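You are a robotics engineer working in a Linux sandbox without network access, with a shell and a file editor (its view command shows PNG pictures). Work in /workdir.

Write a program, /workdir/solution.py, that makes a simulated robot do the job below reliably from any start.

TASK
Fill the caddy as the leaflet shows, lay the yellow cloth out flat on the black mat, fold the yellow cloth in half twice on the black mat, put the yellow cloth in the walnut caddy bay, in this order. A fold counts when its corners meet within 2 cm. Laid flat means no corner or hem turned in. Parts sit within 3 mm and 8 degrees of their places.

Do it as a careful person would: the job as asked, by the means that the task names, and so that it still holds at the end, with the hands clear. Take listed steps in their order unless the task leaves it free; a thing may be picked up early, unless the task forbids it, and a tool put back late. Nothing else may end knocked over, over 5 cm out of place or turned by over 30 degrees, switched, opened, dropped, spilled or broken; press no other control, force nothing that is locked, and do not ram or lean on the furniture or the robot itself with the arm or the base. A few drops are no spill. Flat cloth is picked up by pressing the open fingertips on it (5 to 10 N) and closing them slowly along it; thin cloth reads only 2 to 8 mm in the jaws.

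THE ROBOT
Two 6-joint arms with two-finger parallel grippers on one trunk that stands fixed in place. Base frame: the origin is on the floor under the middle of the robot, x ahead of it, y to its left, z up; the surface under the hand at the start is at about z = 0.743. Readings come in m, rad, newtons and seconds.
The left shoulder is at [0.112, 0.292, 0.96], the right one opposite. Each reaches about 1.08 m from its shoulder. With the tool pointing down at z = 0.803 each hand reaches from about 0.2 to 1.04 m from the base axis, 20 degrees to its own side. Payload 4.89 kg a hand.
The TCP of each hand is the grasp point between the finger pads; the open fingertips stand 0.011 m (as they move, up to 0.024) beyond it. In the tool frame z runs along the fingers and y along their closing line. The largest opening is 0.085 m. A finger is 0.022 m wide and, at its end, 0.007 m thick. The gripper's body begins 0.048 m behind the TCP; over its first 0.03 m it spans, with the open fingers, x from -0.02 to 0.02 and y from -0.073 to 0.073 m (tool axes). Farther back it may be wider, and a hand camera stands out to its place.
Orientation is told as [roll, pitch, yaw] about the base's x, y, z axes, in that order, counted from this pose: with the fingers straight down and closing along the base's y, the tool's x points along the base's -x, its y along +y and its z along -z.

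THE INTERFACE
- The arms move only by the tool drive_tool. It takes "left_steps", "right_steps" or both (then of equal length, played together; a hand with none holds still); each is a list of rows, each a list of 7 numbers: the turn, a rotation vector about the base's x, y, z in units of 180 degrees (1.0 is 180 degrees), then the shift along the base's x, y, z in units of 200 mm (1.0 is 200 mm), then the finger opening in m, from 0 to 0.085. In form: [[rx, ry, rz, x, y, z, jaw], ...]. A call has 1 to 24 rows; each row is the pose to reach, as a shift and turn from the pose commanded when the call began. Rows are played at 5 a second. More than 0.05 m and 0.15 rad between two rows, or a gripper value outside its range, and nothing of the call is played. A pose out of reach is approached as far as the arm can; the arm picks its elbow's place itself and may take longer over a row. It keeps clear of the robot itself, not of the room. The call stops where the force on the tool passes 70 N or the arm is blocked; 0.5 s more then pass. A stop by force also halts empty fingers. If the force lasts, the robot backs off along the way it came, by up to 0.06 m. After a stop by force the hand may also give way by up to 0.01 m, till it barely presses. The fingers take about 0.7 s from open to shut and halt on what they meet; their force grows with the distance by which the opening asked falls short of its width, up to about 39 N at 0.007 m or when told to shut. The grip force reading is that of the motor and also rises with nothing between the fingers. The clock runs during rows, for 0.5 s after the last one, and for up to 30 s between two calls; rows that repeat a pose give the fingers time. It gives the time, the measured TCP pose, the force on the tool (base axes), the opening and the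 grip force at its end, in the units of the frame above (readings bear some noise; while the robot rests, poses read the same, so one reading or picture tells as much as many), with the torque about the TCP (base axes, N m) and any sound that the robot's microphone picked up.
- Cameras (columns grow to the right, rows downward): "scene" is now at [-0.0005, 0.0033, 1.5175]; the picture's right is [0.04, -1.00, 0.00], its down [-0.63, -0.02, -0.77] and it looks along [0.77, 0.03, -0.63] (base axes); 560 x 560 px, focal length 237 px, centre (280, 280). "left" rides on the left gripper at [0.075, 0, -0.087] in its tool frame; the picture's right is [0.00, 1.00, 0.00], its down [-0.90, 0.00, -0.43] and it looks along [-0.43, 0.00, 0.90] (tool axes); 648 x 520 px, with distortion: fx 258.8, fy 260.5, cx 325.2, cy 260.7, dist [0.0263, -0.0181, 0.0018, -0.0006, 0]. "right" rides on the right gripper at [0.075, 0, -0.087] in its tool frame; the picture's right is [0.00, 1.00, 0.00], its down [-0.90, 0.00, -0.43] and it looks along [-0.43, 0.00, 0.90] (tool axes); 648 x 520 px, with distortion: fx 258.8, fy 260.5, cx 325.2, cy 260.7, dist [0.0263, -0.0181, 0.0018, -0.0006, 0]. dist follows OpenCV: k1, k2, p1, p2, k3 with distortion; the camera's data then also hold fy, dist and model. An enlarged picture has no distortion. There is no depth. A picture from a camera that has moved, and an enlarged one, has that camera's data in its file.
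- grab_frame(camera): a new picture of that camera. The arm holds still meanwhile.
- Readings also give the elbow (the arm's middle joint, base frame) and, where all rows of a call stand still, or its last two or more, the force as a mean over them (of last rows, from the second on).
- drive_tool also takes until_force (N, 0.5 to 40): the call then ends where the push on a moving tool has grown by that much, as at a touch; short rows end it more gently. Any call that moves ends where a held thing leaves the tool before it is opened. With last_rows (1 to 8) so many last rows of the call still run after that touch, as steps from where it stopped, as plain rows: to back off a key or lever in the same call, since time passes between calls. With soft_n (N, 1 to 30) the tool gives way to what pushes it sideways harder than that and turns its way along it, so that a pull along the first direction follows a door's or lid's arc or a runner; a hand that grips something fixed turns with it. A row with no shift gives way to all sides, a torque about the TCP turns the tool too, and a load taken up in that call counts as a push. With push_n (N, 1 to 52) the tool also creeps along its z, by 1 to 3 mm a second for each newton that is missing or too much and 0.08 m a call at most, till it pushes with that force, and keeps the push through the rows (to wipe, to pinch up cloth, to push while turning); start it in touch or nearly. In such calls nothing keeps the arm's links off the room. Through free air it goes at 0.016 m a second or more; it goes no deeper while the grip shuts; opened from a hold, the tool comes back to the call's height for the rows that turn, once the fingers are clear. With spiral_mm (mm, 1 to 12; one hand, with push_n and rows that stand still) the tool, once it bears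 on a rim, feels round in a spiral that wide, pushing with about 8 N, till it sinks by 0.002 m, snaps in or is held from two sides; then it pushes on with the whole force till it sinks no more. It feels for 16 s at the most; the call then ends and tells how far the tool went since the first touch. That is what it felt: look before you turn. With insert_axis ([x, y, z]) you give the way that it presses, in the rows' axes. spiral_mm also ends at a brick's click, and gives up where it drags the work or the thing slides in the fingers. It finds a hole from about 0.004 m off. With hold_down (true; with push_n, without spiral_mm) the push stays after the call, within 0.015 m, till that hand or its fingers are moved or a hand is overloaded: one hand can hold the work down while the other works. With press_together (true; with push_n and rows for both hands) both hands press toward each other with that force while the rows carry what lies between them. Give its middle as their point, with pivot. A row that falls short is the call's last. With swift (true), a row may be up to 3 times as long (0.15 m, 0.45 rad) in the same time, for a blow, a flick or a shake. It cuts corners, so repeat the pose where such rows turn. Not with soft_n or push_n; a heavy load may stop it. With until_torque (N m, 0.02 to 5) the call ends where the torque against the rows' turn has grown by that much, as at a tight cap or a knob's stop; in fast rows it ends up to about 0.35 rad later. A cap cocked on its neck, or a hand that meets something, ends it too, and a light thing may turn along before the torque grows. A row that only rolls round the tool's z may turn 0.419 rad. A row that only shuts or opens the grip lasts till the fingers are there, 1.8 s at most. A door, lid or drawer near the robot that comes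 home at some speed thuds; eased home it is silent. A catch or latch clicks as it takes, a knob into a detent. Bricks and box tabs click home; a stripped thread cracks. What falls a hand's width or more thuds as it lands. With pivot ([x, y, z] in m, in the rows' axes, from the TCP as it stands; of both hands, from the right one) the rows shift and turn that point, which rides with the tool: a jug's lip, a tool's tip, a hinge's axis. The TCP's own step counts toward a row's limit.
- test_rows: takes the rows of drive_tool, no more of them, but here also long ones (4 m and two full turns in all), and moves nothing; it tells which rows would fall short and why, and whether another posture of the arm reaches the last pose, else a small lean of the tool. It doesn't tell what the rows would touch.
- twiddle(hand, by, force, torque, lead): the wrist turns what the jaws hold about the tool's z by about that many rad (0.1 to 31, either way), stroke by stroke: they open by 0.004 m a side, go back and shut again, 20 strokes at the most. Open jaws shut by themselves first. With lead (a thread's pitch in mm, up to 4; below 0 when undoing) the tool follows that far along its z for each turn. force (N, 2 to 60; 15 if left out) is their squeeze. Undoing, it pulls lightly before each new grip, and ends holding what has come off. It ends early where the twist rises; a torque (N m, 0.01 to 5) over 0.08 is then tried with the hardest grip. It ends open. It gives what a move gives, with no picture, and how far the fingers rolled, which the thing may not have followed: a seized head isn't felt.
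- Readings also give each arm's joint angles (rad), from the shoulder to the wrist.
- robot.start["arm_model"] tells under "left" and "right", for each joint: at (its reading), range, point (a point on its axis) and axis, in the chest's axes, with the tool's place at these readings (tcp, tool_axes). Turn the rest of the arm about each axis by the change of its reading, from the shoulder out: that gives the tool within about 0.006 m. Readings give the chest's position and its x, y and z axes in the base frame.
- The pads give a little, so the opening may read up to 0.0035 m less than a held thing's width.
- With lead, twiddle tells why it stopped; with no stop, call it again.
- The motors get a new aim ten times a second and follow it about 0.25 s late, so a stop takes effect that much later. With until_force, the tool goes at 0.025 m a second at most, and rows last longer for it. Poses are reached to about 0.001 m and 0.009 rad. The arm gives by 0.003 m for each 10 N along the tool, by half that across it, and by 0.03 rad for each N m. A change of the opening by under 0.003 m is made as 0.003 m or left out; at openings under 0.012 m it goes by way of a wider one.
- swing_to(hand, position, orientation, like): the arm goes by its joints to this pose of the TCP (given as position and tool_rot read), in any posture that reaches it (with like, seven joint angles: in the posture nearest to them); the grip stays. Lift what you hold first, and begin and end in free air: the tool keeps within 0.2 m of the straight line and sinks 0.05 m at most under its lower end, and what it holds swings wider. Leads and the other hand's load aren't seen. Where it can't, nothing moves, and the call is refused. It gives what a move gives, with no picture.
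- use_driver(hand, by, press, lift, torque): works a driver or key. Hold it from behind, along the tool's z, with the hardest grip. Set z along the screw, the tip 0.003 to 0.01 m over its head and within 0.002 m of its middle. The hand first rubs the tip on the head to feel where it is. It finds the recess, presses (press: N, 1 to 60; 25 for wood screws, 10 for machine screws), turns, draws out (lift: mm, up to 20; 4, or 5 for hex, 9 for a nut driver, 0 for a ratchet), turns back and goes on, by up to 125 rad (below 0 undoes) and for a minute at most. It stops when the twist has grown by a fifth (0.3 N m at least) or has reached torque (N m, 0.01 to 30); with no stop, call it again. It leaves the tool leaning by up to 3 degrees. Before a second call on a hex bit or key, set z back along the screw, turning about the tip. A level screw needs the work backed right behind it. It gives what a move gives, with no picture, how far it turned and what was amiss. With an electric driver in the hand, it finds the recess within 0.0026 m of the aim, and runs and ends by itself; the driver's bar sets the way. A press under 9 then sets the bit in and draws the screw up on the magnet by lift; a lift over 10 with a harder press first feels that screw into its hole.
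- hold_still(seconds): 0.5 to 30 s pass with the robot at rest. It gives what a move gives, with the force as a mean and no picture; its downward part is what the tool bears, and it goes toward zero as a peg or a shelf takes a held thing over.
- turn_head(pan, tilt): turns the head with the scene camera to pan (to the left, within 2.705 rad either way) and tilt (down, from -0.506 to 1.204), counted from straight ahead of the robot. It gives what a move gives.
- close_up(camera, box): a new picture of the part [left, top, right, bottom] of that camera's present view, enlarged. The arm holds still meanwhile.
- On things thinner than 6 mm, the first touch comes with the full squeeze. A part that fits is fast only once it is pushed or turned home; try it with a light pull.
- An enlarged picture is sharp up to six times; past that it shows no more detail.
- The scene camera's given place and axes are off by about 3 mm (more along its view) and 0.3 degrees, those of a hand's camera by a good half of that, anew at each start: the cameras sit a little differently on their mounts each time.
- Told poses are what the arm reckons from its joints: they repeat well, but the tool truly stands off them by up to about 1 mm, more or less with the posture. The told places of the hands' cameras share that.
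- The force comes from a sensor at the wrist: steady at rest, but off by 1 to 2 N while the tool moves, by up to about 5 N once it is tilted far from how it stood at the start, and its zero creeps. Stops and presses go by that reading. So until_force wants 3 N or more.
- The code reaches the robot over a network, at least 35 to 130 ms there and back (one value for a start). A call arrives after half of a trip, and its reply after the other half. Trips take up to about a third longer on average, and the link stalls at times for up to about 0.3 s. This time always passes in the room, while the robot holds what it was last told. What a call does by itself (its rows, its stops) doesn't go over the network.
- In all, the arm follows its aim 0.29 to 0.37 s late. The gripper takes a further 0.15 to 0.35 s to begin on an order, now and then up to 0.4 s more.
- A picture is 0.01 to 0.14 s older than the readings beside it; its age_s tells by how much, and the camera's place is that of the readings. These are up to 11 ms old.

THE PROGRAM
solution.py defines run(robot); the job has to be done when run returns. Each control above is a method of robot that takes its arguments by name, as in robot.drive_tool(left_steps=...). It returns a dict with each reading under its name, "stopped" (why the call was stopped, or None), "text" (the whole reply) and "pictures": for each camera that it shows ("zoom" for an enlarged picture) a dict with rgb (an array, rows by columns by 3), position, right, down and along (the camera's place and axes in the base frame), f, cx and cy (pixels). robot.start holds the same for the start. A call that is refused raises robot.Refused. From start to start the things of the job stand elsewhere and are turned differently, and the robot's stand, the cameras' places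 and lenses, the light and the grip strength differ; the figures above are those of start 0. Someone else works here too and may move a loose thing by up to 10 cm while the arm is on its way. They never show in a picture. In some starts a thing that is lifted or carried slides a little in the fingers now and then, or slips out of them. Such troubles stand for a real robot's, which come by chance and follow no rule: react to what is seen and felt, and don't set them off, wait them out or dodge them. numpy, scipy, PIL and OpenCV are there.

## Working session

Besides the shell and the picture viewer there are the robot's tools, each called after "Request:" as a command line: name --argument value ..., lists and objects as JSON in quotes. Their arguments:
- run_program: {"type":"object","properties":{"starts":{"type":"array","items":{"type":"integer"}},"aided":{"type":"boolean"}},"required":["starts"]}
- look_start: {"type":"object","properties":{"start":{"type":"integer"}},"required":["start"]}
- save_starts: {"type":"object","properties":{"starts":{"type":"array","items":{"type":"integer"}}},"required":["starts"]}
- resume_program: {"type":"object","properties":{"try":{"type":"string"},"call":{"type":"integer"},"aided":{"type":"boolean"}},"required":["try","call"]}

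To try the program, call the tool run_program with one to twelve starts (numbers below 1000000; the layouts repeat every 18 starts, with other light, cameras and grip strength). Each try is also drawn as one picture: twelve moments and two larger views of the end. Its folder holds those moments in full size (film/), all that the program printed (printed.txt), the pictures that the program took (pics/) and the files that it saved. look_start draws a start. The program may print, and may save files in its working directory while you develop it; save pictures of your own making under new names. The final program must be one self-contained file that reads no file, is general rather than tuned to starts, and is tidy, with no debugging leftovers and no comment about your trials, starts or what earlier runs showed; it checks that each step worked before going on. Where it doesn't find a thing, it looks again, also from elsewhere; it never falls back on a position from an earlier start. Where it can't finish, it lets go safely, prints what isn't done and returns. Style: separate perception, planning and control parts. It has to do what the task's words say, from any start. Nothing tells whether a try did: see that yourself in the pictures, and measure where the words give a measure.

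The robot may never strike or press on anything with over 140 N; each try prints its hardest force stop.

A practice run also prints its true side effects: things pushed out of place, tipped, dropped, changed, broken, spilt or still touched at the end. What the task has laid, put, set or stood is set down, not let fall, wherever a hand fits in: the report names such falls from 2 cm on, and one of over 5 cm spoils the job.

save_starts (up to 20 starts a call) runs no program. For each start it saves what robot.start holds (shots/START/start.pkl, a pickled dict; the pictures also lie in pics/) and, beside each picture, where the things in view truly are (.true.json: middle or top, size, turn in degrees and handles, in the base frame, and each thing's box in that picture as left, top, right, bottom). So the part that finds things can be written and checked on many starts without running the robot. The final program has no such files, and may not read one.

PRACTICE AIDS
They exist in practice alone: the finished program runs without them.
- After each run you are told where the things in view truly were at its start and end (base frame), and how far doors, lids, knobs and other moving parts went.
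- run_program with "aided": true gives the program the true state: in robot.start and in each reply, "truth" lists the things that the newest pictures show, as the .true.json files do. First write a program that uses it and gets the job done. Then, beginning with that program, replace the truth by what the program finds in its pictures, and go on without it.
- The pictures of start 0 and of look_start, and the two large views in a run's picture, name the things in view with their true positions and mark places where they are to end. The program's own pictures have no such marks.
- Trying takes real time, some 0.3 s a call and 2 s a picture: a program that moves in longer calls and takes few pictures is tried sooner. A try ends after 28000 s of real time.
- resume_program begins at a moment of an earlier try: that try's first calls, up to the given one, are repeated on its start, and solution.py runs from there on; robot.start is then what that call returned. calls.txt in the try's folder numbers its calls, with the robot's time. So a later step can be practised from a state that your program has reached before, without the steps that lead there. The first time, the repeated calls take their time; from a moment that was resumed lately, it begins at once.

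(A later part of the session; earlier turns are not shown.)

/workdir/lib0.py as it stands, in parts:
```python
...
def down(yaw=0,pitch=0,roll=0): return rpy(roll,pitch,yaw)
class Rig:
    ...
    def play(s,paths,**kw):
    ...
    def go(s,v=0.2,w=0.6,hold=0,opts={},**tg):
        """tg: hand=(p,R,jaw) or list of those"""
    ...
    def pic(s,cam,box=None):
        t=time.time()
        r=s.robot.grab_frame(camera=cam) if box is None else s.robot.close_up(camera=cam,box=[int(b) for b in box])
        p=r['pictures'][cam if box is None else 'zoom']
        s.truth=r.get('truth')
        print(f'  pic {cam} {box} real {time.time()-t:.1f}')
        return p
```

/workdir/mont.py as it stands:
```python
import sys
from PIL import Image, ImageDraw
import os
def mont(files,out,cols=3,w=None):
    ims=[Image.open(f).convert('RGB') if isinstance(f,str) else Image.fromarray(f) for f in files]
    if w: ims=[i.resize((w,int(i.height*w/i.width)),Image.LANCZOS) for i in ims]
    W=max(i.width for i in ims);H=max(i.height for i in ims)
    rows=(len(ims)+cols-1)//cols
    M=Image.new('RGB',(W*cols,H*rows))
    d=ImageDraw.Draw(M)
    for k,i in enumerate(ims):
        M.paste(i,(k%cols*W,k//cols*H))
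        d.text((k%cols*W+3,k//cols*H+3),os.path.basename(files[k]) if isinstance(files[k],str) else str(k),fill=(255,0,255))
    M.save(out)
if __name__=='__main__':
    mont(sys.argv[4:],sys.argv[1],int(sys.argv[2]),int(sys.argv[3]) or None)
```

View /workdir/pics/m.png

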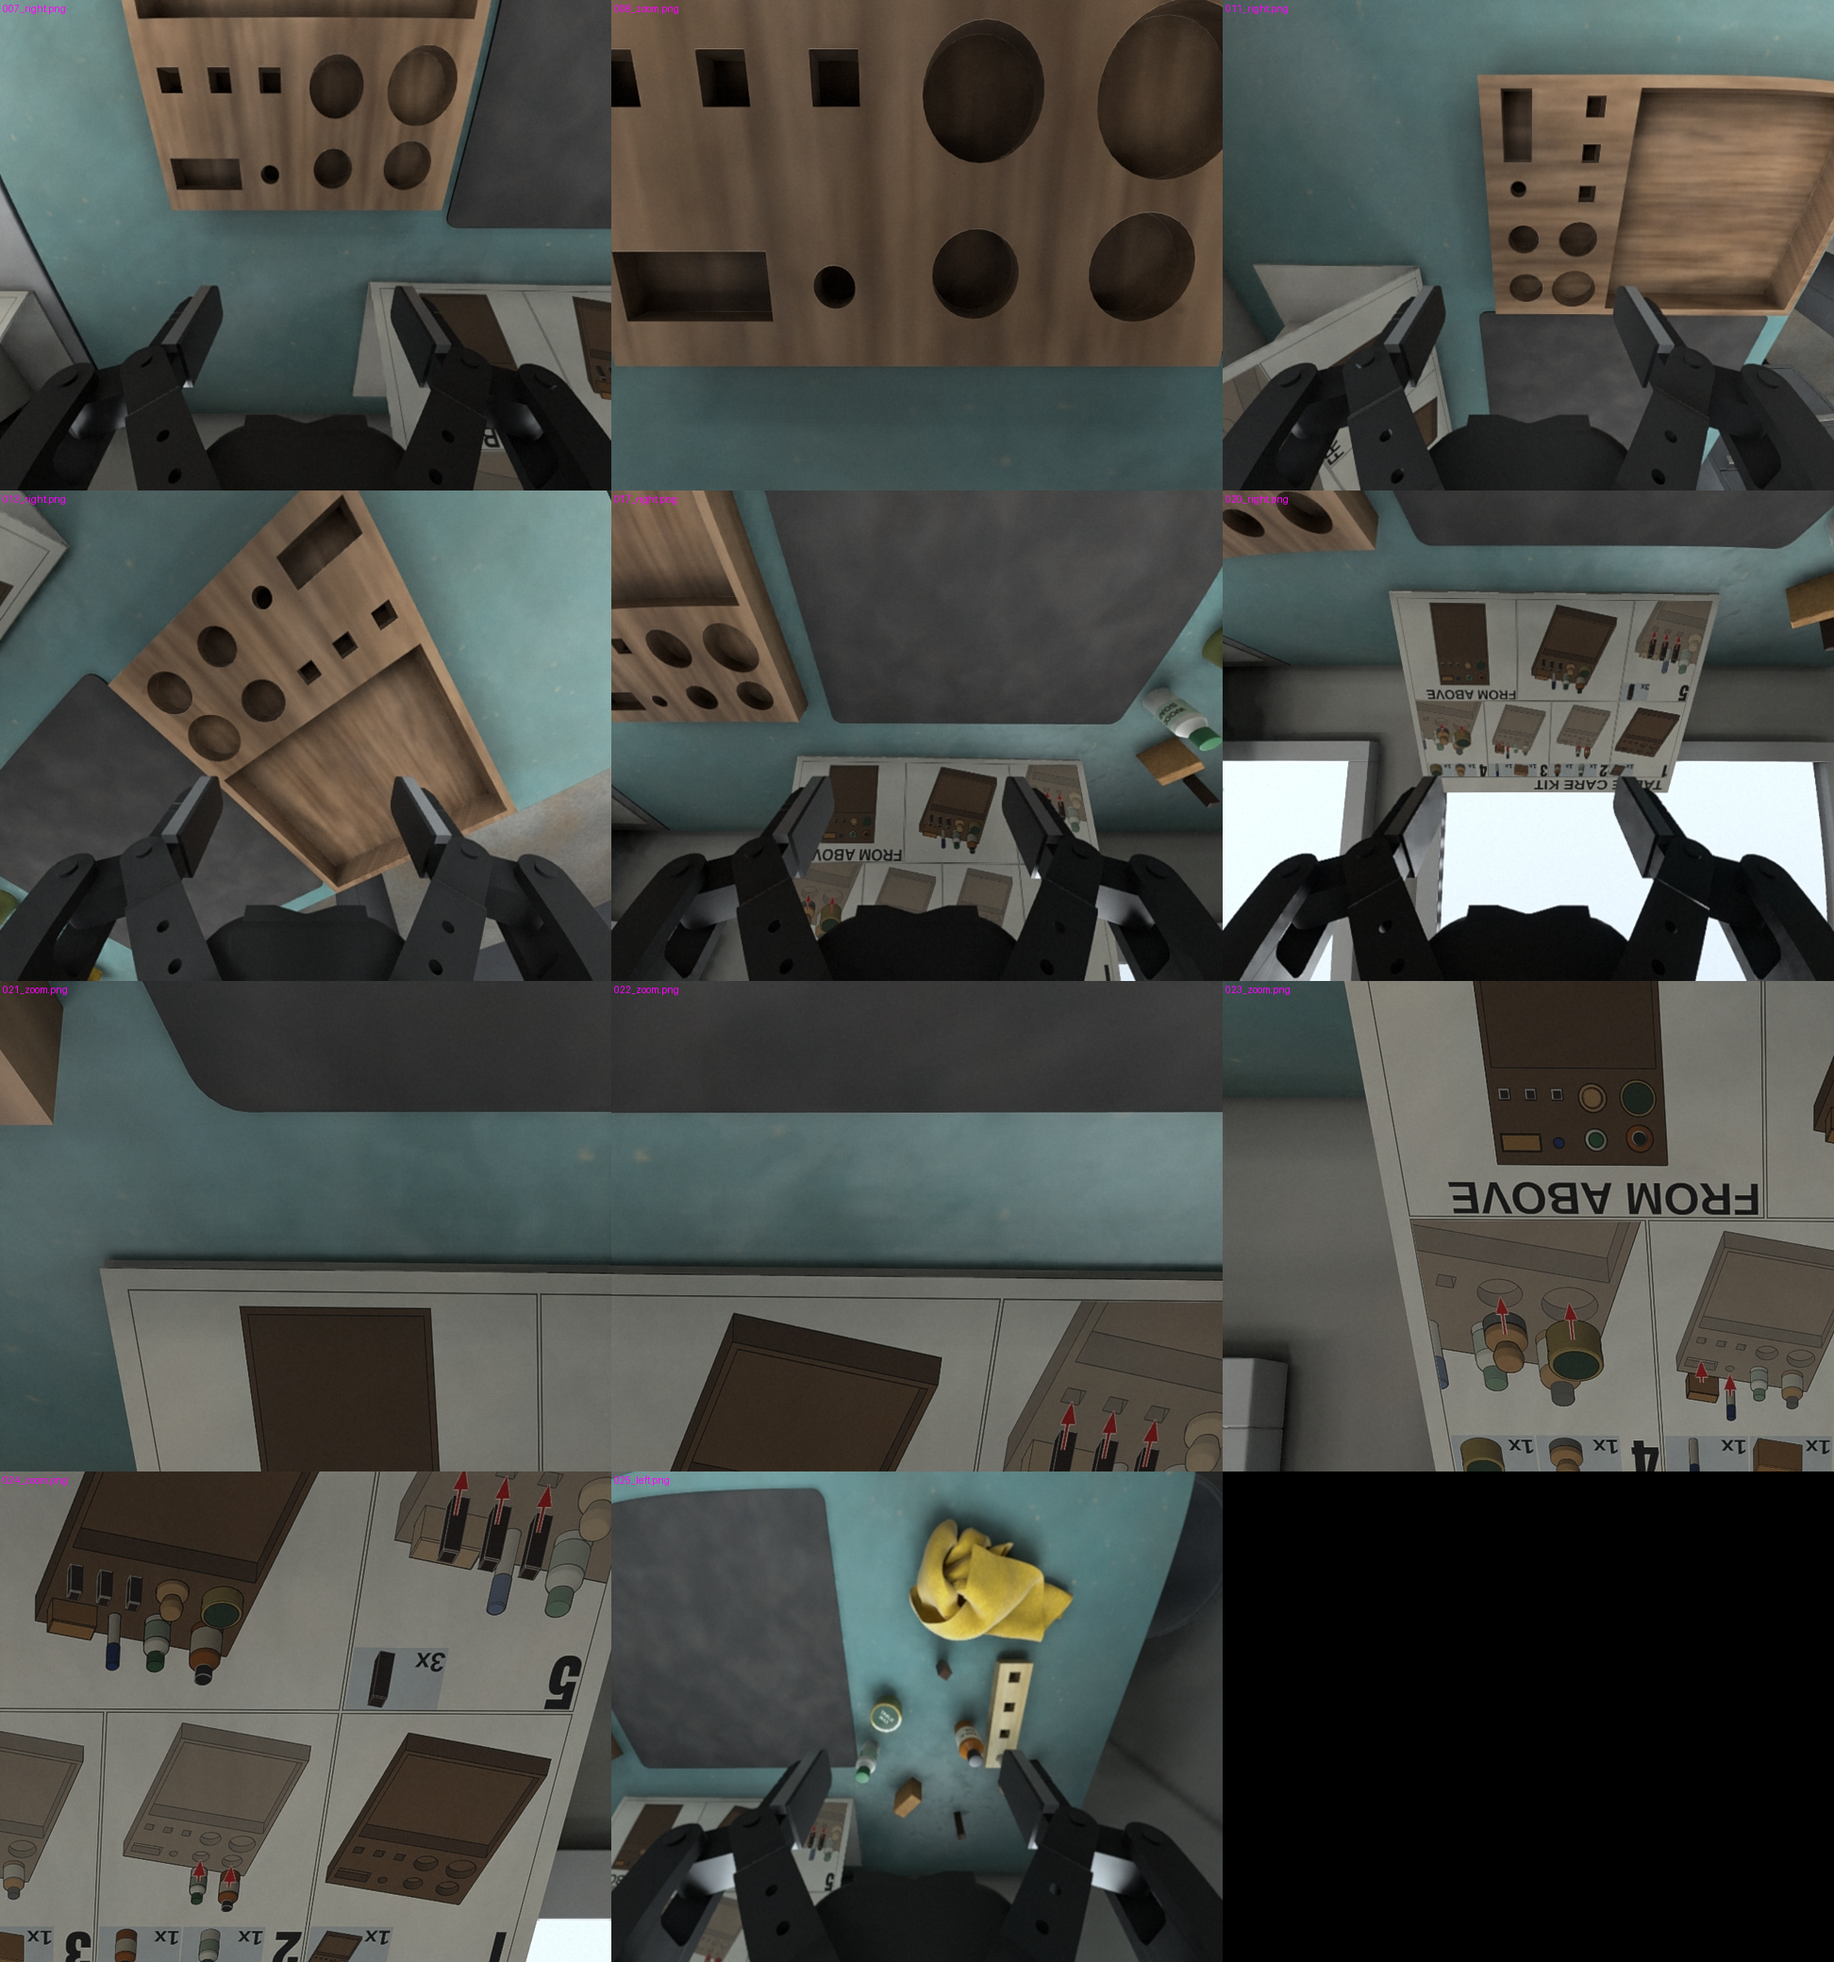

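```bash
cd /workdir; cat >> lib0.py <<'E'
    def cloth(s):
        for src in (getattr(s,'truth',None),s.r.get('truth')):
            for t in (src or []):
                if t['name']=='yellow cloth': return t
    def shot(s,pt,half=50):
        """zoom of the scene camera round a point"""
        if not hasattr(s,'sc'): s.sc=s.pic('scene')
        c=s.sc; d=np.array(pt)-c['position']; z=d@c['along']
        u=c['cx']+c['f']*(d@c['right'])/z; v=c['cy']+c['f']*(d@c['down'])/z
        p=s.pic('scene',[u-half,v-half,u+half,v+half]); print('   ',s.cloth()); return p
E
cat > last.sh <<'E'
#!/bin/bash
# montage of the pictures of the newest run:  last.sh cols width [skip] [run]
d=${4:-$(ls -d /workdir/runs/*/ | tail -1)}
python3 /workdir/mont.py /workdir/pics/m.png $1 $2 $(ls $d/pics/*.png | tail -n +${3:-4})
E
chmod +x last.sh
cat > solution.py <<'E'
import sys,os
sys.path.insert(0,'/workdir')
from lib0 import *
def run(robot):
    g=Rig(robot)
    g.go(right=([0.5,-0.35,1.0],down()),left=([0.57,0.36,0.87],down(),0.06))
    g.go(left=([0.57,0.36,0.765],),v=0.1)
    g.go(left=(None,None,0.0),hold=5)
    g.go(left=[([0.57,0.36,1.15],),([0.62,0.05,1.15],)],hold=4)
    g.shot([0.62,0.05,1.0],70)
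    g.go(right=([0.62,-0.2,0.9],down(0,0,1.3)),hold=2)
    g.pic('right')
    g.go(left=(None,down(1.5)),hold=3)
    g.shot([0.62,0.05,1.0],70)
    g.pic('right')
E
```

```text
(no output)
```

Request:
run_program --starts '[0]' --aided true

```text
start 0: the program ran to its end; ended at 22 s after 11 calls; force stops 0; side effects: ck cloth is still touched; picture: runs/005_start0/film.png
truly, at the start (base frame, m): table oil bottle middle [0.774, 0.377, 0.784], turned -178.0 degrees; wood soap bottle middle [0.806, 0.225, 0.78], turned -103.0 degrees; touch up pen middle [0.813, 0.435, 0.792], turned -90.0 degrees; cork block middle [0.894, 0.285, 0.763], turned 140.0 degrees; wax tin middle [0.736, 0.256, 0.758], turned 47.0 degrees; wax applicator middle [0.879, 0.463, 0.765], turned 92.0 degrees; filler stick middle [0.839, 0.501, 0.766], turned -176.0 degrees; filler stick middle [0.669, 0.337, 0.766], turned -126.0 degrees; filler stick middle [0.958, 0.379, 0.766], turned -73.0 degrees; yellow cloth middle [0.576, 0.372, 0.762], its own corners [[0.529, 0.411, 0.741], [0.563, 0.317, 0.741], [0.535, 0.358, 0.789], [0.609, 0.491, 0.741]], 20% lying open; black mat top [0.662, 0.015, 0.743], turned -90.0 degrees; walnut caddy bay top [0.601, -0.305, 0.746], turned -90.0 degrees; pen holder middle [0.747, 0.435, 0.752], turned -90.0 degrees; walnut caddy middle [0.657, -0.305, 0.757], turned -90.0 degrees
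truly, at the end (base frame, m): table oil bottle middle [0.774, 0.377, 0.784], turned -178.0 degrees; wood soap bottle middle [0.806, 0.225, 0.78], turned -103.0 degrees; touch up pen middle [0.813, 0.435, 0.792], turned -90.0 degrees; cork block middle [0.894, 0.285, 0.763], turned 140.0 degrees; wax tin middle [0.736, 0.256, 0.758], turned 47.0 degrees; wax applicator middle [0.879, 0.463, 0.765], turned 92.0 degrees; filler stick middle [0.839, 0.501, 0.766], turned -176.0 degrees; filler stick middle [0.669, 0.337, 0.766], turned -126.0 degrees; filler stick middle [0.958, 0.379, 0.766], turned -73.0 degrees; yellow cloth middle [0.624, 0.053, 1.102], its own corners [[0.589, 0.0, 1.064], [0.634, 0.038, 0.995], [0.605, 0.014, 1.148], [0.6, 0.054, 0.999]], 11% lying open; black mat top [0.662, 0.015, 0.743], turned -90.0 degrees; walnut caddy bay top [0.601, -0.305, 0.746], turned -90.0 degrees; walnut caddy middle [0.657, -0.305, 0.757], turned -90.0 degrees; leaflet middle [1.008, -0.028, 0.873], turned -91.0 degrees
  drive 2.6 (+2.6s, real 1.1) right [ 0.4995 -0.3499  0.9997] e=[-0.5  0.1 -0.3] w=0.0851 g=0.1 F=[0.1, 0.1, -0.2] left [0.5691 0.3602 0.8697] e=[-0.9  0.2 -0.3] w=0.0604 g=0.1 F=[0.2, 0.4, -0.1] 
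  drive 4.6 (+2.0s, real 3.6) left [0.5699 0.3604 0.7659] e=[-0.1  0.4  0.9] w=0.0604 g=0.7 F=[0.1, 0.0, 3.4] 
  drive 8.5 (+3.9s, real 11.7) left [0.5703 0.3603 0.7676] e=[0.3 0.3 2.6] w=0.003 g=39.0 F=[-0.7, 0.4, 8.6] 
  drive 13.7 (+5.2s, real 18.6) left [0.6196 0.0504 1.1498] e=[-0.4  0.4 -0.2] w=0.003 g=38.6 F=[0.0, 0.3, -0.3] 
  pic scene None real 1.2
  pic scene [np.float64(203.44598515544754), np.float64(212.27300314790205), np.float64(343.44598515544754), np.float64(352.27300314790205)] real 1.0
    {'name': 'yellow cloth', 'centre': [0.622, 0.047, 1.102], 'corners': [[0.675, 0.022, 1.119], [0.688, 0.077, 1.049], [0.573, 0.084, 1.08], [0.534, 0.015, 1.107]], 'top_z': 1.167, 'own_corners': [[0.572, 0.081, 1.066], [0.608, 0.034, 0.996], [0.583, 0.062, 1.149], [0.622, 0.07, 0.999]], 'lies_open': 0.11}
  drive 17.3 (+3.6s, real 8.7) right [ 0.6207 -0.1997  0.8996] e=[ 0.7  0.3 -0.4] w=0.0851 g=0.0 F=[0.7, -1.8, 0.5] 
  pic right None real 1.2
  drive 21.4 (+4.1s, real 11.4) left [0.6197 0.0504 1.1498] e=[-0.3  0.4 -0.2] w=0.003 g=38.5 F=[0.9, 0.0, -0.3] 
  pic scene [np.float64(203.44598515544754), np.float64(212.27300314790205), np.float64(343.44598515544754), np.float64(352.27300314790205)] real 1.1
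    {'name': 'yellow cloth', 'centre': [0.623, 0.053, 1.102], 'corners': [[0.655, -0.034, 1.108], [0.653, 0.103, 1.118], [0.589, 0.114, 1.054], [0.586, 0.002, 1.078]], 'top_z': 1.168, 'own_corners': [[0.589, 0.0, 1.064], [0.635, 0.038, 0.996], [0.605, 0.014, 1.148], [0.6, 0.054, 0.999]], 'lies_open': 0.11}
  pic right None real 1.1
```

```bash
cd /workdir; ./last.sh 2 500 5
```

```text
(no output)
```

View /workdir/pics/m.png

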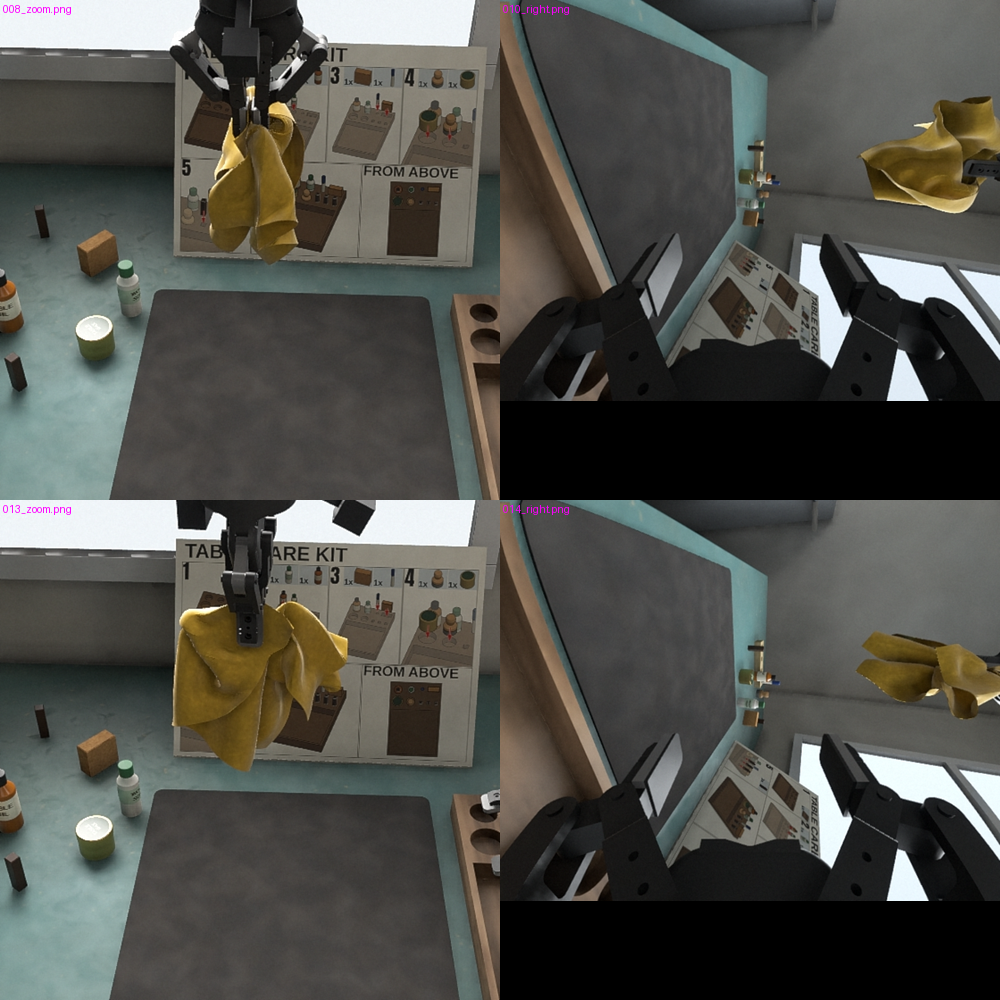

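```bash
cd /workdir; cat > cl0.py <<'E'
from lib0 import *
import cv2
from PIL import Image
ZM=0.743
def proj(c,P):
    d=np.asarray(P)-c['position']; z=d@c['along']; x=d@c['right']/z; y=d@c['down']/z
    if 'dist' in c:
        k1,k2,p1,p2,k3=c['dist']; r=x*x+y*y; q=1+k1*r+k2*r*r
        x,y=x*q+2*p1*x*y+p2*(r+2*x*x),y*q+p1*(r+2*y*y)+2*p2*x*y
    return np.stack([c['cx']+c['f']*x,c['cy']+c.get('fy',c['f'])*y],-1)
def ortho(c,ctr,half=0.28,res=0.001,z=ZM):
    a=np.arange(-half,half,res)
    X,Y=np.meshgrid(ctr[0]-a,ctr[1]-a,indexing='ij')
    uv=proj(c,np.stack([X,Y,np.full_like(X,z)],-1)).astype(np.float32)-0.5
    return cv2.remap(c['rgb'],uv[...,0],uv[...,1],cv2.INTER_LINEAR)
class CR(Rig):
    n=0; quiet=False
    def mat(s):
        if not hasattr(s,'m'):
            if not hasattr(s,'sc'): s.sc=s.pic('scene')
            s.m=np.array([t for t in s.truth if t['name']=='black mat'][0]['top'])
        return s.m
    def park(s,*hs):
        m=s.mat()
        s.go(v=0.24,**{h:([m[0]-0.1,m[1]+(0.36 if h=='left' else -0.36),1.0],down()) for h in hs or ('left','right')})
    def top(s,tag=''):
        m=s.mat(); p=s.shot(m,62); o=ortho(p,m); t=s.cloth()
        for k,c in enumerate(t['own_corners']):
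            q=(int((m[1]-c[1]+0.28)*1000),int((m[0]-c[0]+0.28)*1000)); cv2.circle(o,q,3,(255,0,0),-1); cv2.putText(o,str(k),q,0,0.6,(0,255,255),1)
        cv2.putText(o,f"{tag} {t['lies_open']}",(5,550),0,0.6,(0,255,255),1)
        Image.fromarray(o).save(f'v{s.n:02d}.png'); s.n+=1
        return np.array(t['own_corners'])
    def side(s,pt,half=60):
        p=s.shot(pt,half); Image.fromarray(p['rgb']).save(f'v{s.n:02d}.png'); s.n+=1
    def handpic(s,h,box=None):
        p=s.pic(h,box); Image.fromarray(p['rgb']).save(f'v{s.n:02d}.png'); s.n+=1
    def pinch(s,w=0.04,N=7,**tg):
        """tg: hand=(xy,yaw)"""
        s.go(v=0.24,w=0.7,**{h:[([*t[0][:2],0.87],down(t[1]),w),([*t[0][:2],ZM+0.035],)] for h,t in tg.items()})
        for h,t in tg.items():
            s.go(v=0.025,opts=dict(until_force=4),**{h:([*t[0][:2],ZM+0.01],)})
            p,Q=s.cmd[h]
            s.play({h:[(p,Q,w)]*2+[(p,Q,x) for x in np.linspace(w,0,7)[1:]]+[(p,Q,0)]*2},push_n=N)
    def draglay(s,h,start,d,L,yaw=None):
        """hang length L; tip touches at start, drag along d"""
        start=np.array(start[:2]); d=np.array(d)/np.linalg.norm(d)
        s.go(v=0.2,hold=3,**{h:([*start,ZM+L+0.05],None if yaw is None else down(yaw))})
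        s.go(v=0.12,**{h:[([*start,ZM+L+0.0],),([*(start+d*L*0.5),ZM+L*0.35],),([*(start+d*(L+0.02)),ZM+0.035],)]})
    def release(s,*hs,w=0.04):
        s.go(hold=3,**{h:(None,None,w) for h in hs})
        s.go(**{h:(s.cmd[h][0]+[0,0,0.1],) for h in hs})
E
cat > vv.sh <<'E'
#!/bin/bash
d=${3:-$(ls -d /workdir/runs/*/ | tail -1)}
python3 /workdir/mont.py /workdir/pics/m.png $1 $2 $(ls $d/v*.png)
E
chmod +x vv.sh
sed -i "s/        print(f'  pic {cam} {box} real {time.time()-t:.1f}')//; s/print('   ',s.cloth()); return p/t=s.cloth(); print('   ',t and (t['own_corners'],t['lies_open'],t['top_z'])); return p/" lib0.py
cat > solution.py <<'E'
import sys,os
sys.path.insert(0,'/workdir')
from cl0 import *
def run(robot):
    g=CR(robot); m=g.mat()
    c=np.array(g.cloth()['centre'])
    g.go(right=([0.5,-0.35,1.0],down()),left=([*c[:2],0.87],down(),0.06))
    g.go(left=([*c[:2],0.775],),v=0.1)
    g.go(left=(None,None,0.0),hold=3)
    g.go(left=[([*c[:2],1.1],),([*m[:2],1.1],)],hold=2)
    g.side([*m[:2],0.95]); C=np.array(g.cloth()['own_corners']); k=C[:,2].argmin(); L=1.1-C[k,2]
    g.draglay('left',m[:2]+[0,-0.1],[0,1],L); g.release('left'); g.park('left')
    C=g.top('lay1'); ctr=np.array(g.cloth()['centre'])
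    d=(ctr-C[k])[:2]; d/=np.linalg.norm(d); yaw=(np.arctan2(d[1],d[0])-np.pi/2+np.pi/2)%np.pi-np.pi/2
    g.pinch(left=(C[k,:2]+d*0.025,yaw))
    g.go(left=[(g.cmd['left'][0]+[0,0,0.15],),([*m[:2],1.22],)],hold=2)
    g.side([*m[:2],1.0],70)
    g.draglay('left',m[:2]+[0,-0.2],[0,1],0.41); g.release('left'); g.park('left')
    C=g.top('lay2')
E
```

```text
(no output)
```

Request:
run_program --starts '[0,3,5,12]' --aided true

```text
start 0: the program crashed; ended at 40 s after 20 calls; force stops 0; side effects: ck cloth is still touched; picture: runs/006_start0/film.png
truly, at the start (base frame, m): table oil bottle middle [0.774, 0.377, 0.784], turned -178.0 degrees; wood soap bottle middle [0.806, 0.225, 0.78], turned -103.0 degrees; touch up pen middle [0.813, 0.435, 0.792], turned -90.0 degrees; cork block middle [0.894, 0.285, 0.763], turned 140.0 degrees; wax tin middle [0.736, 0.256, 0.758], turned 47.0 degrees; wax applicator middle [0.879, 0.463, 0.765], turned 92.0 degrees; filler stick middle [0.839, 0.501, 0.766], turned -176.0 degrees; filler stick middle [0.669, 0.337, 0.766], turned -126.0 degrees; filler stick middle [0.958, 0.379, 0.766], turned -73.0 degrees; yellow cloth middle [0.576, 0.372, 0.762], its own corners [[0.529, 0.411, 0.741], [0.563, 0.317, 0.741], [0.535, 0.358, 0.789], [0.609, 0.491, 0.741]], 20% lying open; black mat top [0.662, 0.015, 0.743], turned -90.0 degrees; walnut caddy bay top [0.601, -0.305, 0.746], turned -90.0 degrees; pen holder middle [0.747, 0.435, 0.752], turned -90.0 degrees; walnut caddy middle [0.657, -0.305, 0.757], turned -90.0 degrees
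truly, at the end (base frame, m): table oil bottle middle [0.774, 0.377, 0.784], turned -178.0 degrees; wood soap bottle middle [0.806, 0.225, 0.78], turned -103.0 degrees; touch up pen middle [0.813, 0.435, 0.792], turned -90.0 degrees; cork block middle [0.894, 0.285, 0.763], turned 140.0 degrees; wax tin middle [0.736, 0.256, 0.758], turned 47.0 degrees; wax applicator middle [0.879, 0.463, 0.765], turned 92.0 degrees; filler stick middle [0.839, 0.501, 0.766], turned -176.0 degrees; filler stick middle [0.669, 0.337, 0.766], turned -126.0 degrees; filler stick middle [0.958, 0.379, 0.766], turned -73.0 degrees; yellow cloth middle [0.677, -0.059, 1.004], its own corners [[0.696, -0.095, 1.176], [0.639, -0.051, 0.898], [0.702, -0.029, 0.82], [0.74, -0.074, 0.987]], 9% lying open; black mat top [0.662, 0.015, 0.743], turned -90.0 degrees; walnut caddy bay top [0.601, -0.305, 0.746], turned -90.0 degrees; walnut caddy middle [0.657, -0.305, 0.757], turned -90.0 degrees
.1 F=[0.3, 0.1, 0.3] 
  drive 23.8 (+1.4s, real 1.8) left [0.6616 0.2721 0.8777] e=[-0.4  0.1 -0.3] w=0.0399 g=0.1 F=[0.2, 0.0, -0.1] 
  drive 25.3 (+1.5s, real 0.7) left [0.5617 0.3749 1.    ] e=[-0.3 -0.1  0. ] w=0.0399 g=0.0 F=[0.5, 0.2, -0.1] 
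    ([[0.672, -0.038, 0.744], [0.681, 0.07, 0.752], [0.651, 0.331, 0.745], [0.576, 0.065, 0.744]], 0.41, 0.771)
  drive 28.6 (+3.3s, real 1.9) left [ 0.6725 -0.013   0.7783] e=[-0.3  0.   0.3] w=0.0399 g=0.0 F=[0.2, -0.4, -0.1] 
  drive 30.2 (+1.6s, real 2.6) left [ 0.6724 -0.0125  0.7667] e=[-0.4  0.5 13.7] w=0.0399 g=0.6 F=[0.5, -0.1, 1.5] stopped in row 5 (left hand): the force on the tool changed by as much as was asked; the commanded pose now lies on the row's line, as far along as the tool got
  drive 33.6 (+3.4s, real 7.2) left [ 0.6736 -0.0117  0.7684] e=[1.2 0.8 1.7] w=0.0015 g=37.1 F=[0.3, 4.4, 6.5] 
  drive 37.1 (+3.5s, real 8.9) left [0.6605 0.0138 1.2166] e=[-1.5 -1.2 -3.4] w=0.0015 g=37.2 F=[0.4, 0.4, -0.1] 
    ([[0.665, -0.005, 1.204], [0.614, 0.015, 0.921], [0.639, 0.007, 0.837], [0.64, 0.044, 1.001]], 0.12, 1.205)
  drive 38.9 (+1.8s, real 2.5) left [ 0.6603 -0.0553  1.2093] e=[ -1.7 129.7   6.3] w=0.0015 g=36.8 F=[0.0, 0.3, 0.3] 
  drive 39.8 (+0.9s, real 1.8) left [ 0.6597 -0.0652  1.2039] e=[  -2.3 -146.6  347. ] w=0.0015 g=37.0 F=[0.1, 0.0, 0.2] 
Traceback (most recent call last):
  File "solution.py", line 18, in run
    g.draglay('left',m[:2]+[0,-0.2],[0,1],0.41); g.release('left'); g.park('left')
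    ~~~~~~~~~^^^^^^^^^^^^^^^^^^^^^^^^^^^^^^^^^^
  File "/workdir/cl0.py", line 48, in draglay
    s.go(v=0.12,**{h:[([*start,ZM+L+0.0],),([*(start+d*L*0.5),ZM+L*0.35],),([*(start+d*(L+0.02)),ZM+0.035],)]})
    ~~~~^^^^^^^^^^^^^^^^^^^^^^^^^^^^^^^^^^^^^^^^^^^^^^^^^^^^^^^^^^^^^^^^^^^^^^^^^^^^^^^^^^^^^^^^^^^^^^^^^^^^^^^
  File "/workdir/lib0.py", line 53, in go
    return s.play(paths,**opts)
           ~~~~~~^^^^^^^^^^^^^^
  File "/workdir/lib0.py", line 23, in play
    s.r=s.robot.drive_tool(**a,**kw)
        ~~~~~~~~~~~~~~~~~~^^^^^^^^^^
Refused: row 1 steps farther than a row can; nothing moved

start 3: the program crashed; ended at 41 s after 20 calls; force stops 0; side effects: ck cloth is still touched; picture: runs/006_start3/film.png
truly, at the start (base frame, m): table oil bottle middle [0.788, 0.533, 0.784], turned 150.0 degrees; wood soap bottle middle [0.946, 0.446, 0.78], turned -131.0 degrees; touch up pen middle [0.834, 0.404, 0.792], turned -99.0 degrees; cork block middle [0.743, 0.326, 0.763], turned -26.0 degrees; wax tin middle [0.936, 0.218, 0.758], turned 126.0 degrees; wax applicator middle [0.638, 0.325, 0.765], turned 30.0 degrees; filler stick middle [0.923, 0.308, 0.766], turned 73.0 degrees; filler stick middle [0.839, 0.513, 0.766], turned 115.0 degrees; filler stick middle [0.658, 0.227, 0.766], turned 8.0 degrees; yellow cloth middle [0.555, 0.378, 0.766], its own corners [[0.503, 0.376, 0.741], [0.542, 0.266, 0.741], [0.495, 0.334, 0.753], [0.604, 0.476, 0.741]], 20% lying open; black mat top [0.662, 0.015, 0.743], turned -90.0 degrees; walnut caddy bay top [0.601, -0.305, 0.746], turned -90.0 degrees; pen holder middle [0.769, 0.415, 0.752], turned -99.0 degrees; walnut caddy middle [0.657, -0.305, 0.757], turned -90.0 degrees; leaflet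 middle [0.978, -0.08, 0.873], turned -87.0 degrees
truly, at the end (base frame, m): table oil bottle middle [0.788, 0.533, 0.784], turned 150.0 degrees; wood soap bottle middle [0.946, 0.446, 0.78], turned -131.0 degrees; touch up pen middle [0.834, 0.404, 0.792], turned -99.0 degrees; cork block middle [0.743, 0.326, 0.763], turned -26.0 degrees; wax tin middle [0.936, 0.218, 0.758], turned 126.0 degrees; wax applicator middle [0.638, 0.325, 0.765], turned 30.0 degrees; filler stick middle [0.923, 0.308, 0.766], turned 73.0 degrees; filler stick middle [0.839, 0.513, 0.766], turned 115.0 degrees; filler stick middle [0.658, 0.227, 0.766], turned 8.0 degrees; yellow cloth middle [0.659, -0.056, 1.094], its own corners [[0.627, -0.06, 0.961], [0.638, -0.09, 1.17], [0.623, -0.067, 1.004], [0.662, -0.06, 1.179]], 10% lying open; black mat top [0.662, 0.015, 0.743], turned -90.0 degrees; walnut caddy bay top [0.601, -0.305, 0.746], turned -90.0 degrees; walnut caddy middle [0.657, -0.305, 0.757], turned -90.0 degrees
2.5] w=0.04 g=0.0 F=[-0.3, 0.2, 0.2] 
  drive 22.5 (+1.3s, real 3.3) left [0.6616 0.0642 0.8784] e=[-1.1  1.3 -3.6] w=0.04 g=0.1 F=[0.0, 0.3, -0.1] 
  drive 24.9 (+2.4s, real 1.1) left [0.5607 0.3767 0.9963] e=[-1.3  1.7 -3.7] w=0.04 g=0.0 F=[0.3, 0.6, -0.1] 
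    ([[0.615, -0.039, 0.744], [0.658, -0.02, 0.744], [0.59, 0.029, 0.756], [0.693, -0.015, 0.756]], 0.17, 0.792)
  drive 28.0 (+3.1s, real 2.2) left [0.6802 0.0057 0.778 ] e=[-0.  -0.8  0. ] w=0.04 g=0.1 F=[-0.4, -0.2, 0.7] 
  drive 29.5 (+1.5s, real 3.7) left [0.6808 0.0059 0.7693] e=[ 0.6 -0.6 16.3] w=0.04 g=0.1 F=[0.0, -0.1, 2.0] stopped in row 4 (left hand): the force on the tool changed by as much as was asked; the commanded pose now lies on the row's line, as far along as the tool got
  drive 34.5 (+5.0s, real 15.0) left [0.6812 0.0066 0.7703] e=[0.4 0.7 1. ] w=0.0036 g=36.7 F=[-1.1, 3.4, 8.9] 
  drive 38.0 (+3.5s, real 14.5) left [0.6612 0.015  1.2163] e=[-0.8  0.  -3.7] w=0.0032 g=36.7 F=[-0.4, 0.3, 0.0] 
    ([[0.626, 0.014, 0.975], [0.65, -0.019, 1.184], [0.623, 0.01, 1.015], [0.663, 0.015, 1.19]], 0.1, 1.211)
  drive 39.7 (+1.7s, real 5.4) left [ 0.6604 -0.0515  1.2094] e=[ -1.6 133.5   6.4] w=0.0032 g=36.9 F=[0.6, 0.2, 0.2] 
  drive 40.6 (+0.9s, real 3.0) left [ 0.6594 -0.06    1.2055] e=[  -2.6 -120.9  338.7] w=0.0032 g=36.0 F=[0.4, 0.0, 0.6] 
Traceback (most recent call last):
  File "solution.py", line 18, in run
    g.draglay('left',m[:2]+[0,-0.2],[0,1],0.41); g.release('left'); g.park('left')
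    ~~~~~~~~~^^^^^^^^^^^^^^^^^^^^^^^^^^^^^^^^^^
  File "/workdir/cl0.py", line 48, in draglay
    s.go(v=0.12,**{h:[([*start,ZM+L+0.0],),([*(start+d*L*0.5),ZM+L*0.35],),([*(start+d*(L+0.02)),ZM+0.035],)]})
    ~~~~^^^^^^^^^^^^^^^^^^^^^^^^^^^^^^^^^^^^^^^^^^^^^^^^^^^^^^^^^^^^^^^^^^^^^^^^^^^^^^^^^^^^^^^^^^^^^^^^^^^^^^^
  File "/workdir/lib0.py", line 53, in go
    return s.play(paths,**opts)
           ~~~~~~^^^^^^^^^^^^^^
  File "/workdir/lib0.py", line 23, in play
    s.r=s.robot.drive_tool(**a,**kw)
        ~~~~~~~~~~~~~~~~~~^^^^^^^^^^
Refused: row 1 steps farther than a row can; nothing moved

start 5: the program crashed; ended at 48 s after 20 calls; force stops 0; side effects: none; picture: runs/006_start5/film.png
truly, at the start (base frame, m): table oil bottle middle [0.877, 0.402, 0.784], turned 103.0 degrees; wood soap bottle middle [0.802, 0.225, 0.78], turned 101.0 degrees; touch up pen middle [0.813, 0.385, 0.792], turned -90.0 degrees; cork block middle [0.773, 0.515, 0.763], turned -38.0 degrees; wax tin middle [0.672, 0.198, 0.758], turned 164.0 degrees; wax applicator middle [0.784, 0.453, 0.765], turned 18.0 degrees; filler stick middle [0.97, 0.258, 0.766], turned -90.0 degrees; filler stick middle [0.614, 0.299, 0.766], turned -9.0 degrees; filler stick middle [0.726, 0.291, 0.766], turned 147.0 degrees; yellow cloth middle [0.53, 0.382, 0.759], its own corners [[0.479, 0.387, 0.741], [0.525, 0.284, 0.741], [0.463, 0.333, 0.741], [0.551, 0.496, 0.741]], 24% lying open; black mat top [0.662, -0.035, 0.743], turned -90.0 degrees; walnut caddy bay top [0.601, -0.355, 0.746], turned -90.0 degrees; pen holder middle [0.747, 0.385, 0.752], turned -90.0 degrees
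truly, at the end (base frame, m): table oil bottle middle [0.877, 0.402, 0.784], turned 103.0 degrees; wood soap bottle middle [0.802, 0.225, 0.78], turned 101.0 degrees; touch up pen middle [0.813, 0.385, 0.792], turned -90.0 degrees; cork block middle [0.773, 0.515, 0.763], turned -38.0 degrees; wax tin middle [0.672, 0.198, 0.758], turned 164.0 degrees; wax applicator middle [0.784, 0.453, 0.765], turned 18.0 degrees; filler stick middle [0.97, 0.258, 0.766], turned -90.0 degrees; filler stick middle [0.614, 0.299, 0.766], turned -9.0 degrees; filler stick middle [0.726, 0.291, 0.766], turned 147.0 degrees; yellow cloth middle [0.662, -0.018, 0.761], its own corners [[0.618, -0.007, 0.749], [0.64, -0.107, 0.744], [0.596, -0.054, 0.749], [0.696, -0.044, 0.757]], 16% lying open; black mat top [0.662, -0.035, 0.743], turned -90.0 degrees; walnut caddy bay top [0.601, -0.355, 0.746], turned -90.0 degrees; walnut caddy middle [0.657, -0.355, 0.757], turned -90.0 degrees
2 F=[-0.1, -0.1, -0.2] 
  drive 25.1 (+2.5s, real 1.0) left [0.5622 0.3245 0.9999] e=[ 0.2 -0.5 -0.1] w=0.04 g=0.0 F=[0.2, -0.2, -0.3] 
    ([[0.618, -0.006, 0.748], [0.628, -0.105, 0.744], [0.599, -0.05, 0.756], [0.695, -0.045, 0.754]], 0.16, 0.802)
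  drive 28.5 (+3.4s, real 2.9) left [ 0.6373 -0.0819  0.7787] e=[ 0.8 -0.4  0.7] w=0.04 g=0.3 F=[0.0, -0.1, 1.4] 
  drive 29.6 (+1.1s, real 2.8) left [ 0.6373 -0.0822  0.7779] e=[ 0.8 -0.7 24.9] w=0.04 g=0.1 F=[0.2, -0.5, 1.8] stopped in row 3 (left hand): the force on the tool changed by as much as was asked; the commanded pose now lies on the row's line, as far along as the tool got
  drive 43.1 (+13.5s, real 29.2) left [ 0.6375 -0.0819  0.7694] e=[ 0.2  0.3 -8.5] w=0.008 g=6.0 F=[-0.4, 0.3, 7.3] 
  drive 44.3 (+1.2s, real 2.5) left [ 0.6371 -0.0813  0.8621] e=[ -24.9  -46.3 -357.9] w=0.0 g=28.7 F=[-0.1, 0.5, -0.4] stopped in row 3 (left hand): the held thing left the tool; the commanded pose is now the measured one
    ([[0.618, -0.007, 0.749], [0.64, -0.107, 0.744], [0.596, -0.054, 0.749], [0.696, -0.044, 0.757]], 0.16, 0.798)
  drive 47.0 (+2.7s, real 1.6) left [ 0.6521 -0.1797  1.0815] e=[  -9.9   55.3 -121.5] w=0.0 g=28.2 F=[0.1, -0.1, 0.0] 
  drive 47.9 (+0.9s, real 0.6) left [ 0.6513 -0.1806  1.0837] e=[ -10.7 -252.9  246.5] w=0.0 g=28.3 F=[0.1, 0.2, 0.0] 
Traceback (most recent call last):
  File "solution.py", line 18, in run
    g.draglay('left',m[:2]+[0,-0.2],[0,1],0.41); g.release('left'); g.park('left')
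    ~~~~~~~~~^^^^^^^^^^^^^^^^^^^^^^^^^^^^^^^^^^
  File "/workdir/cl0.py", line 48, in draglay
    s.go(v=0.12,**{h:[([*start,ZM+L+0.0],),([*(start+d*L*0.5),ZM+L*0.35],),([*(start+d*(L+0.02)),ZM+0.035],)]})
    ~~~~^^^^^^^^^^^^^^^^^^^^^^^^^^^^^^^^^^^^^^^^^^^^^^^^^^^^^^^^^^^^^^^^^^^^^^^^^^^^^^^^^^^^^^^^^^^^^^^^^^^^^^^
  File "/workdir/lib0.py", line 53, in go
    return s.play(paths,**opts)
           ~~~~~~^^^^^^^^^^^^^^
  File "/workdir/lib0.py", line 23, in play
    s.r=s.robot.drive_tool(**a,**kw)
        ~~~~~~~~~~~~~~~~~~^^^^^^^^^^
Refused: row 1 steps farther than a row can; nothing moved

start 12: the program crashed; ended at 40 s after 20 calls; force stops 0; side effects: ck cloth is still touched; picture: runs/006_start12/film.png
truly, at the start (base frame, m): table oil bottle middle [0.805, 0.197, 0.784], turned -91.0 degrees; wood soap bottle middle [0.905, 0.195, 0.78], turned -155.0 degrees; touch up pen middle [0.852, 0.377, 0.792], turned -91.0 degrees; cork block middle [0.924, 0.332, 0.763], turned -157.0 degrees; wax tin middle [0.781, 0.27, 0.758], turned 74.0 degrees; wax applicator middle [0.671, 0.489, 0.765], turned -142.0 degrees; filler stick middle [0.835, 0.448, 0.766], turned 106.0 degrees; filler stick middle [0.709, 0.232, 0.766], turned -29.0 degrees; filler stick middle [0.917, 0.45, 0.766], turned -126.0 degrees; yellow cloth middle [0.592, 0.326, 0.764], its own corners [[0.543, 0.312, 0.741], [0.604, 0.239, 0.741], [0.543, 0.299, 0.781], [0.61, 0.454, 0.741]], 20% lying open; black mat top [0.712, -0.035, 0.743], turned -90.0 degrees; walnut caddy bay top [0.651, -0.355, 0.746], turned -90.0 degrees; pen holder middle [0.786, 0.379, 0.752], turned -91.0 degrees; walnut caddy middle [0.707, -0.355, 0.757], turned -90.0 degrees
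truly, at the end (base frame, m): table oil bottle middle [0.805, 0.197, 0.784], turned -91.0 degrees; wood soap bottle middle [0.905, 0.195, 0.78], turned -155.0 degrees; touch up pen middle [0.852, 0.377, 0.792], turned -91.0 degrees; cork block middle [0.924, 0.332, 0.763], turned -157.0 degrees; wax tin middle [0.781, 0.27, 0.758], turned 74.0 degrees; wax applicator middle [0.671, 0.489, 0.765], turned -142.0 degrees; filler stick middle [0.835, 0.448, 0.766], turned 106.0 degrees; filler stick middle [0.709, 0.232, 0.766], turned -29.0 degrees; filler stick middle [0.917, 0.45, 0.766], turned -126.0 degrees; yellow cloth middle [0.71, -0.038, 1.081], its own corners [[0.661, -0.041, 1.142], [0.707, -0.064, 1.131], [0.664, -0.004, 0.959], [0.724, -0.059, 1.132]], 8% lying open; black mat top [0.712, -0.035, 0.743], turned -90.0 degrees; walnut caddy bay top [0.651, -0.355, 0.746], turned -90.0 degrees; walnut caddy middle [0.707, -0.355, 0.757], turned -90.0 degrees
2, 1.1, -0.4] 
  drive 23.0 (+1.4s, real 2.0) left [0.7111 0.0383 0.8777] e=[-0.7  1.9 -5.7] w=0.0403 g=0.0 F=[0.1, 0.7, -0.3] 
  drive 25.4 (+2.4s, real 1.1) left [0.6124 0.3254 1.0007] e=[0.4 0.4 0.7] w=0.0403 g=0.0 F=[0.3, 0.4, 0.1] 
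    ([[0.664, -0.033, 0.744], [0.698, -0.086, 0.745], [0.659, 0.016, 0.769], [0.701, -0.07, 0.744]], 0.16, 0.783)
  drive 28.7 (+3.3s, real 2.6) left [ 0.7042 -0.0454  0.7789] e=[ 0.  -0.2  0.9] w=0.0403 g=0.0 F=[-0.1, 0.7, 0.5] 
  drive 30.2 (+1.5s, real 4.3) left [ 0.7049 -0.0453  0.7705] e=[ 0.7 -0.1 17.5] w=0.0403 g=0.7 F=[-0.1, 0.1, 2.4] stopped in row 5 (left hand): the force on the tool changed by as much as was asked; the commanded pose now lies on the row's line, as far along as the tool got
  drive 34.6 (+4.4s, real 12.2) left [ 0.705  -0.0456  0.7716] e=[ 0.1 -0.3  1.1] w=0.005 g=30.6 F=[0.7, 1.1, 6.4] 
  drive 37.6 (+3.0s, real 12.2) left [ 0.7097 -0.036   1.1685] e=[ -2.3  -1.  -51.5] w=0.005 g=30.9 F=[0.5, 0.5, -0.4] 
    ([[0.663, -0.032, 1.143], [0.709, -0.056, 1.132], [0.662, -0.005, 0.961], [0.725, -0.051, 1.133]], 0.07, 1.169)
  drive 38.8 (+1.2s, real 3.3) left [ 0.7086 -0.0391  1.1685] e=[ -3.4 195.9 -34.5] w=0.005 g=30.4 F=[0.4, 0.4, -0.5] 
  drive 40.0 (+1.2s, real 3.6) left [ 0.7076 -0.044   1.1675] e=[ -4.4 -14.  281. ] w=0.005 g=30.7 F=[0.6, 0.2, -0.1] 
Traceback (most recent call last):
  File "solution.py", line 18, in run
    g.draglay('left',m[:2]+[0,-0.2],[0,1],0.41); g.release('left'); g.park('left')
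    ~~~~~~~~~^^^^^^^^^^^^^^^^^^^^^^^^^^^^^^^^^^
  File "/workdir/cl0.py", line 48, in draglay
    s.go(v=0.12,**{h:[([*start,ZM+L+0.0],),([*(start+d*L*0.5),ZM+L*0.35],),([*(start+d*(L+0.02)),ZM+0.035],)]})
    ~~~~^^^^^^^^^^^^^^^^^^^^^^^^^^^^^^^^^^^^^^^^^^^^^^^^^^^^^^^^^^^^^^^^^^^^^^^^^^^^^^^^^^^^^^^^^^^^^^^^^^^^^^^
  File "/workdir/lib0.py", line 53, in go
    return s.play(paths,**opts)
           ~~~~~~^^^^^^^^^^^^^^
  File "/workdir/lib0.py", line 23, in play
    s.r=s.robot.drive_tool(**a,**kw)
        ~~~~~~~~~~~~~~~~~~^^^^^^^^^^
Refused: row 1 steps farther than a row can; nothing moved
```

```bash
cd /workdir; python3 mont.py pics/m.png 4 380 $(for d in $(ls -d runs/*/ | tail -4); do ls $d/v*.png; done)
```

```text
(no output)
```

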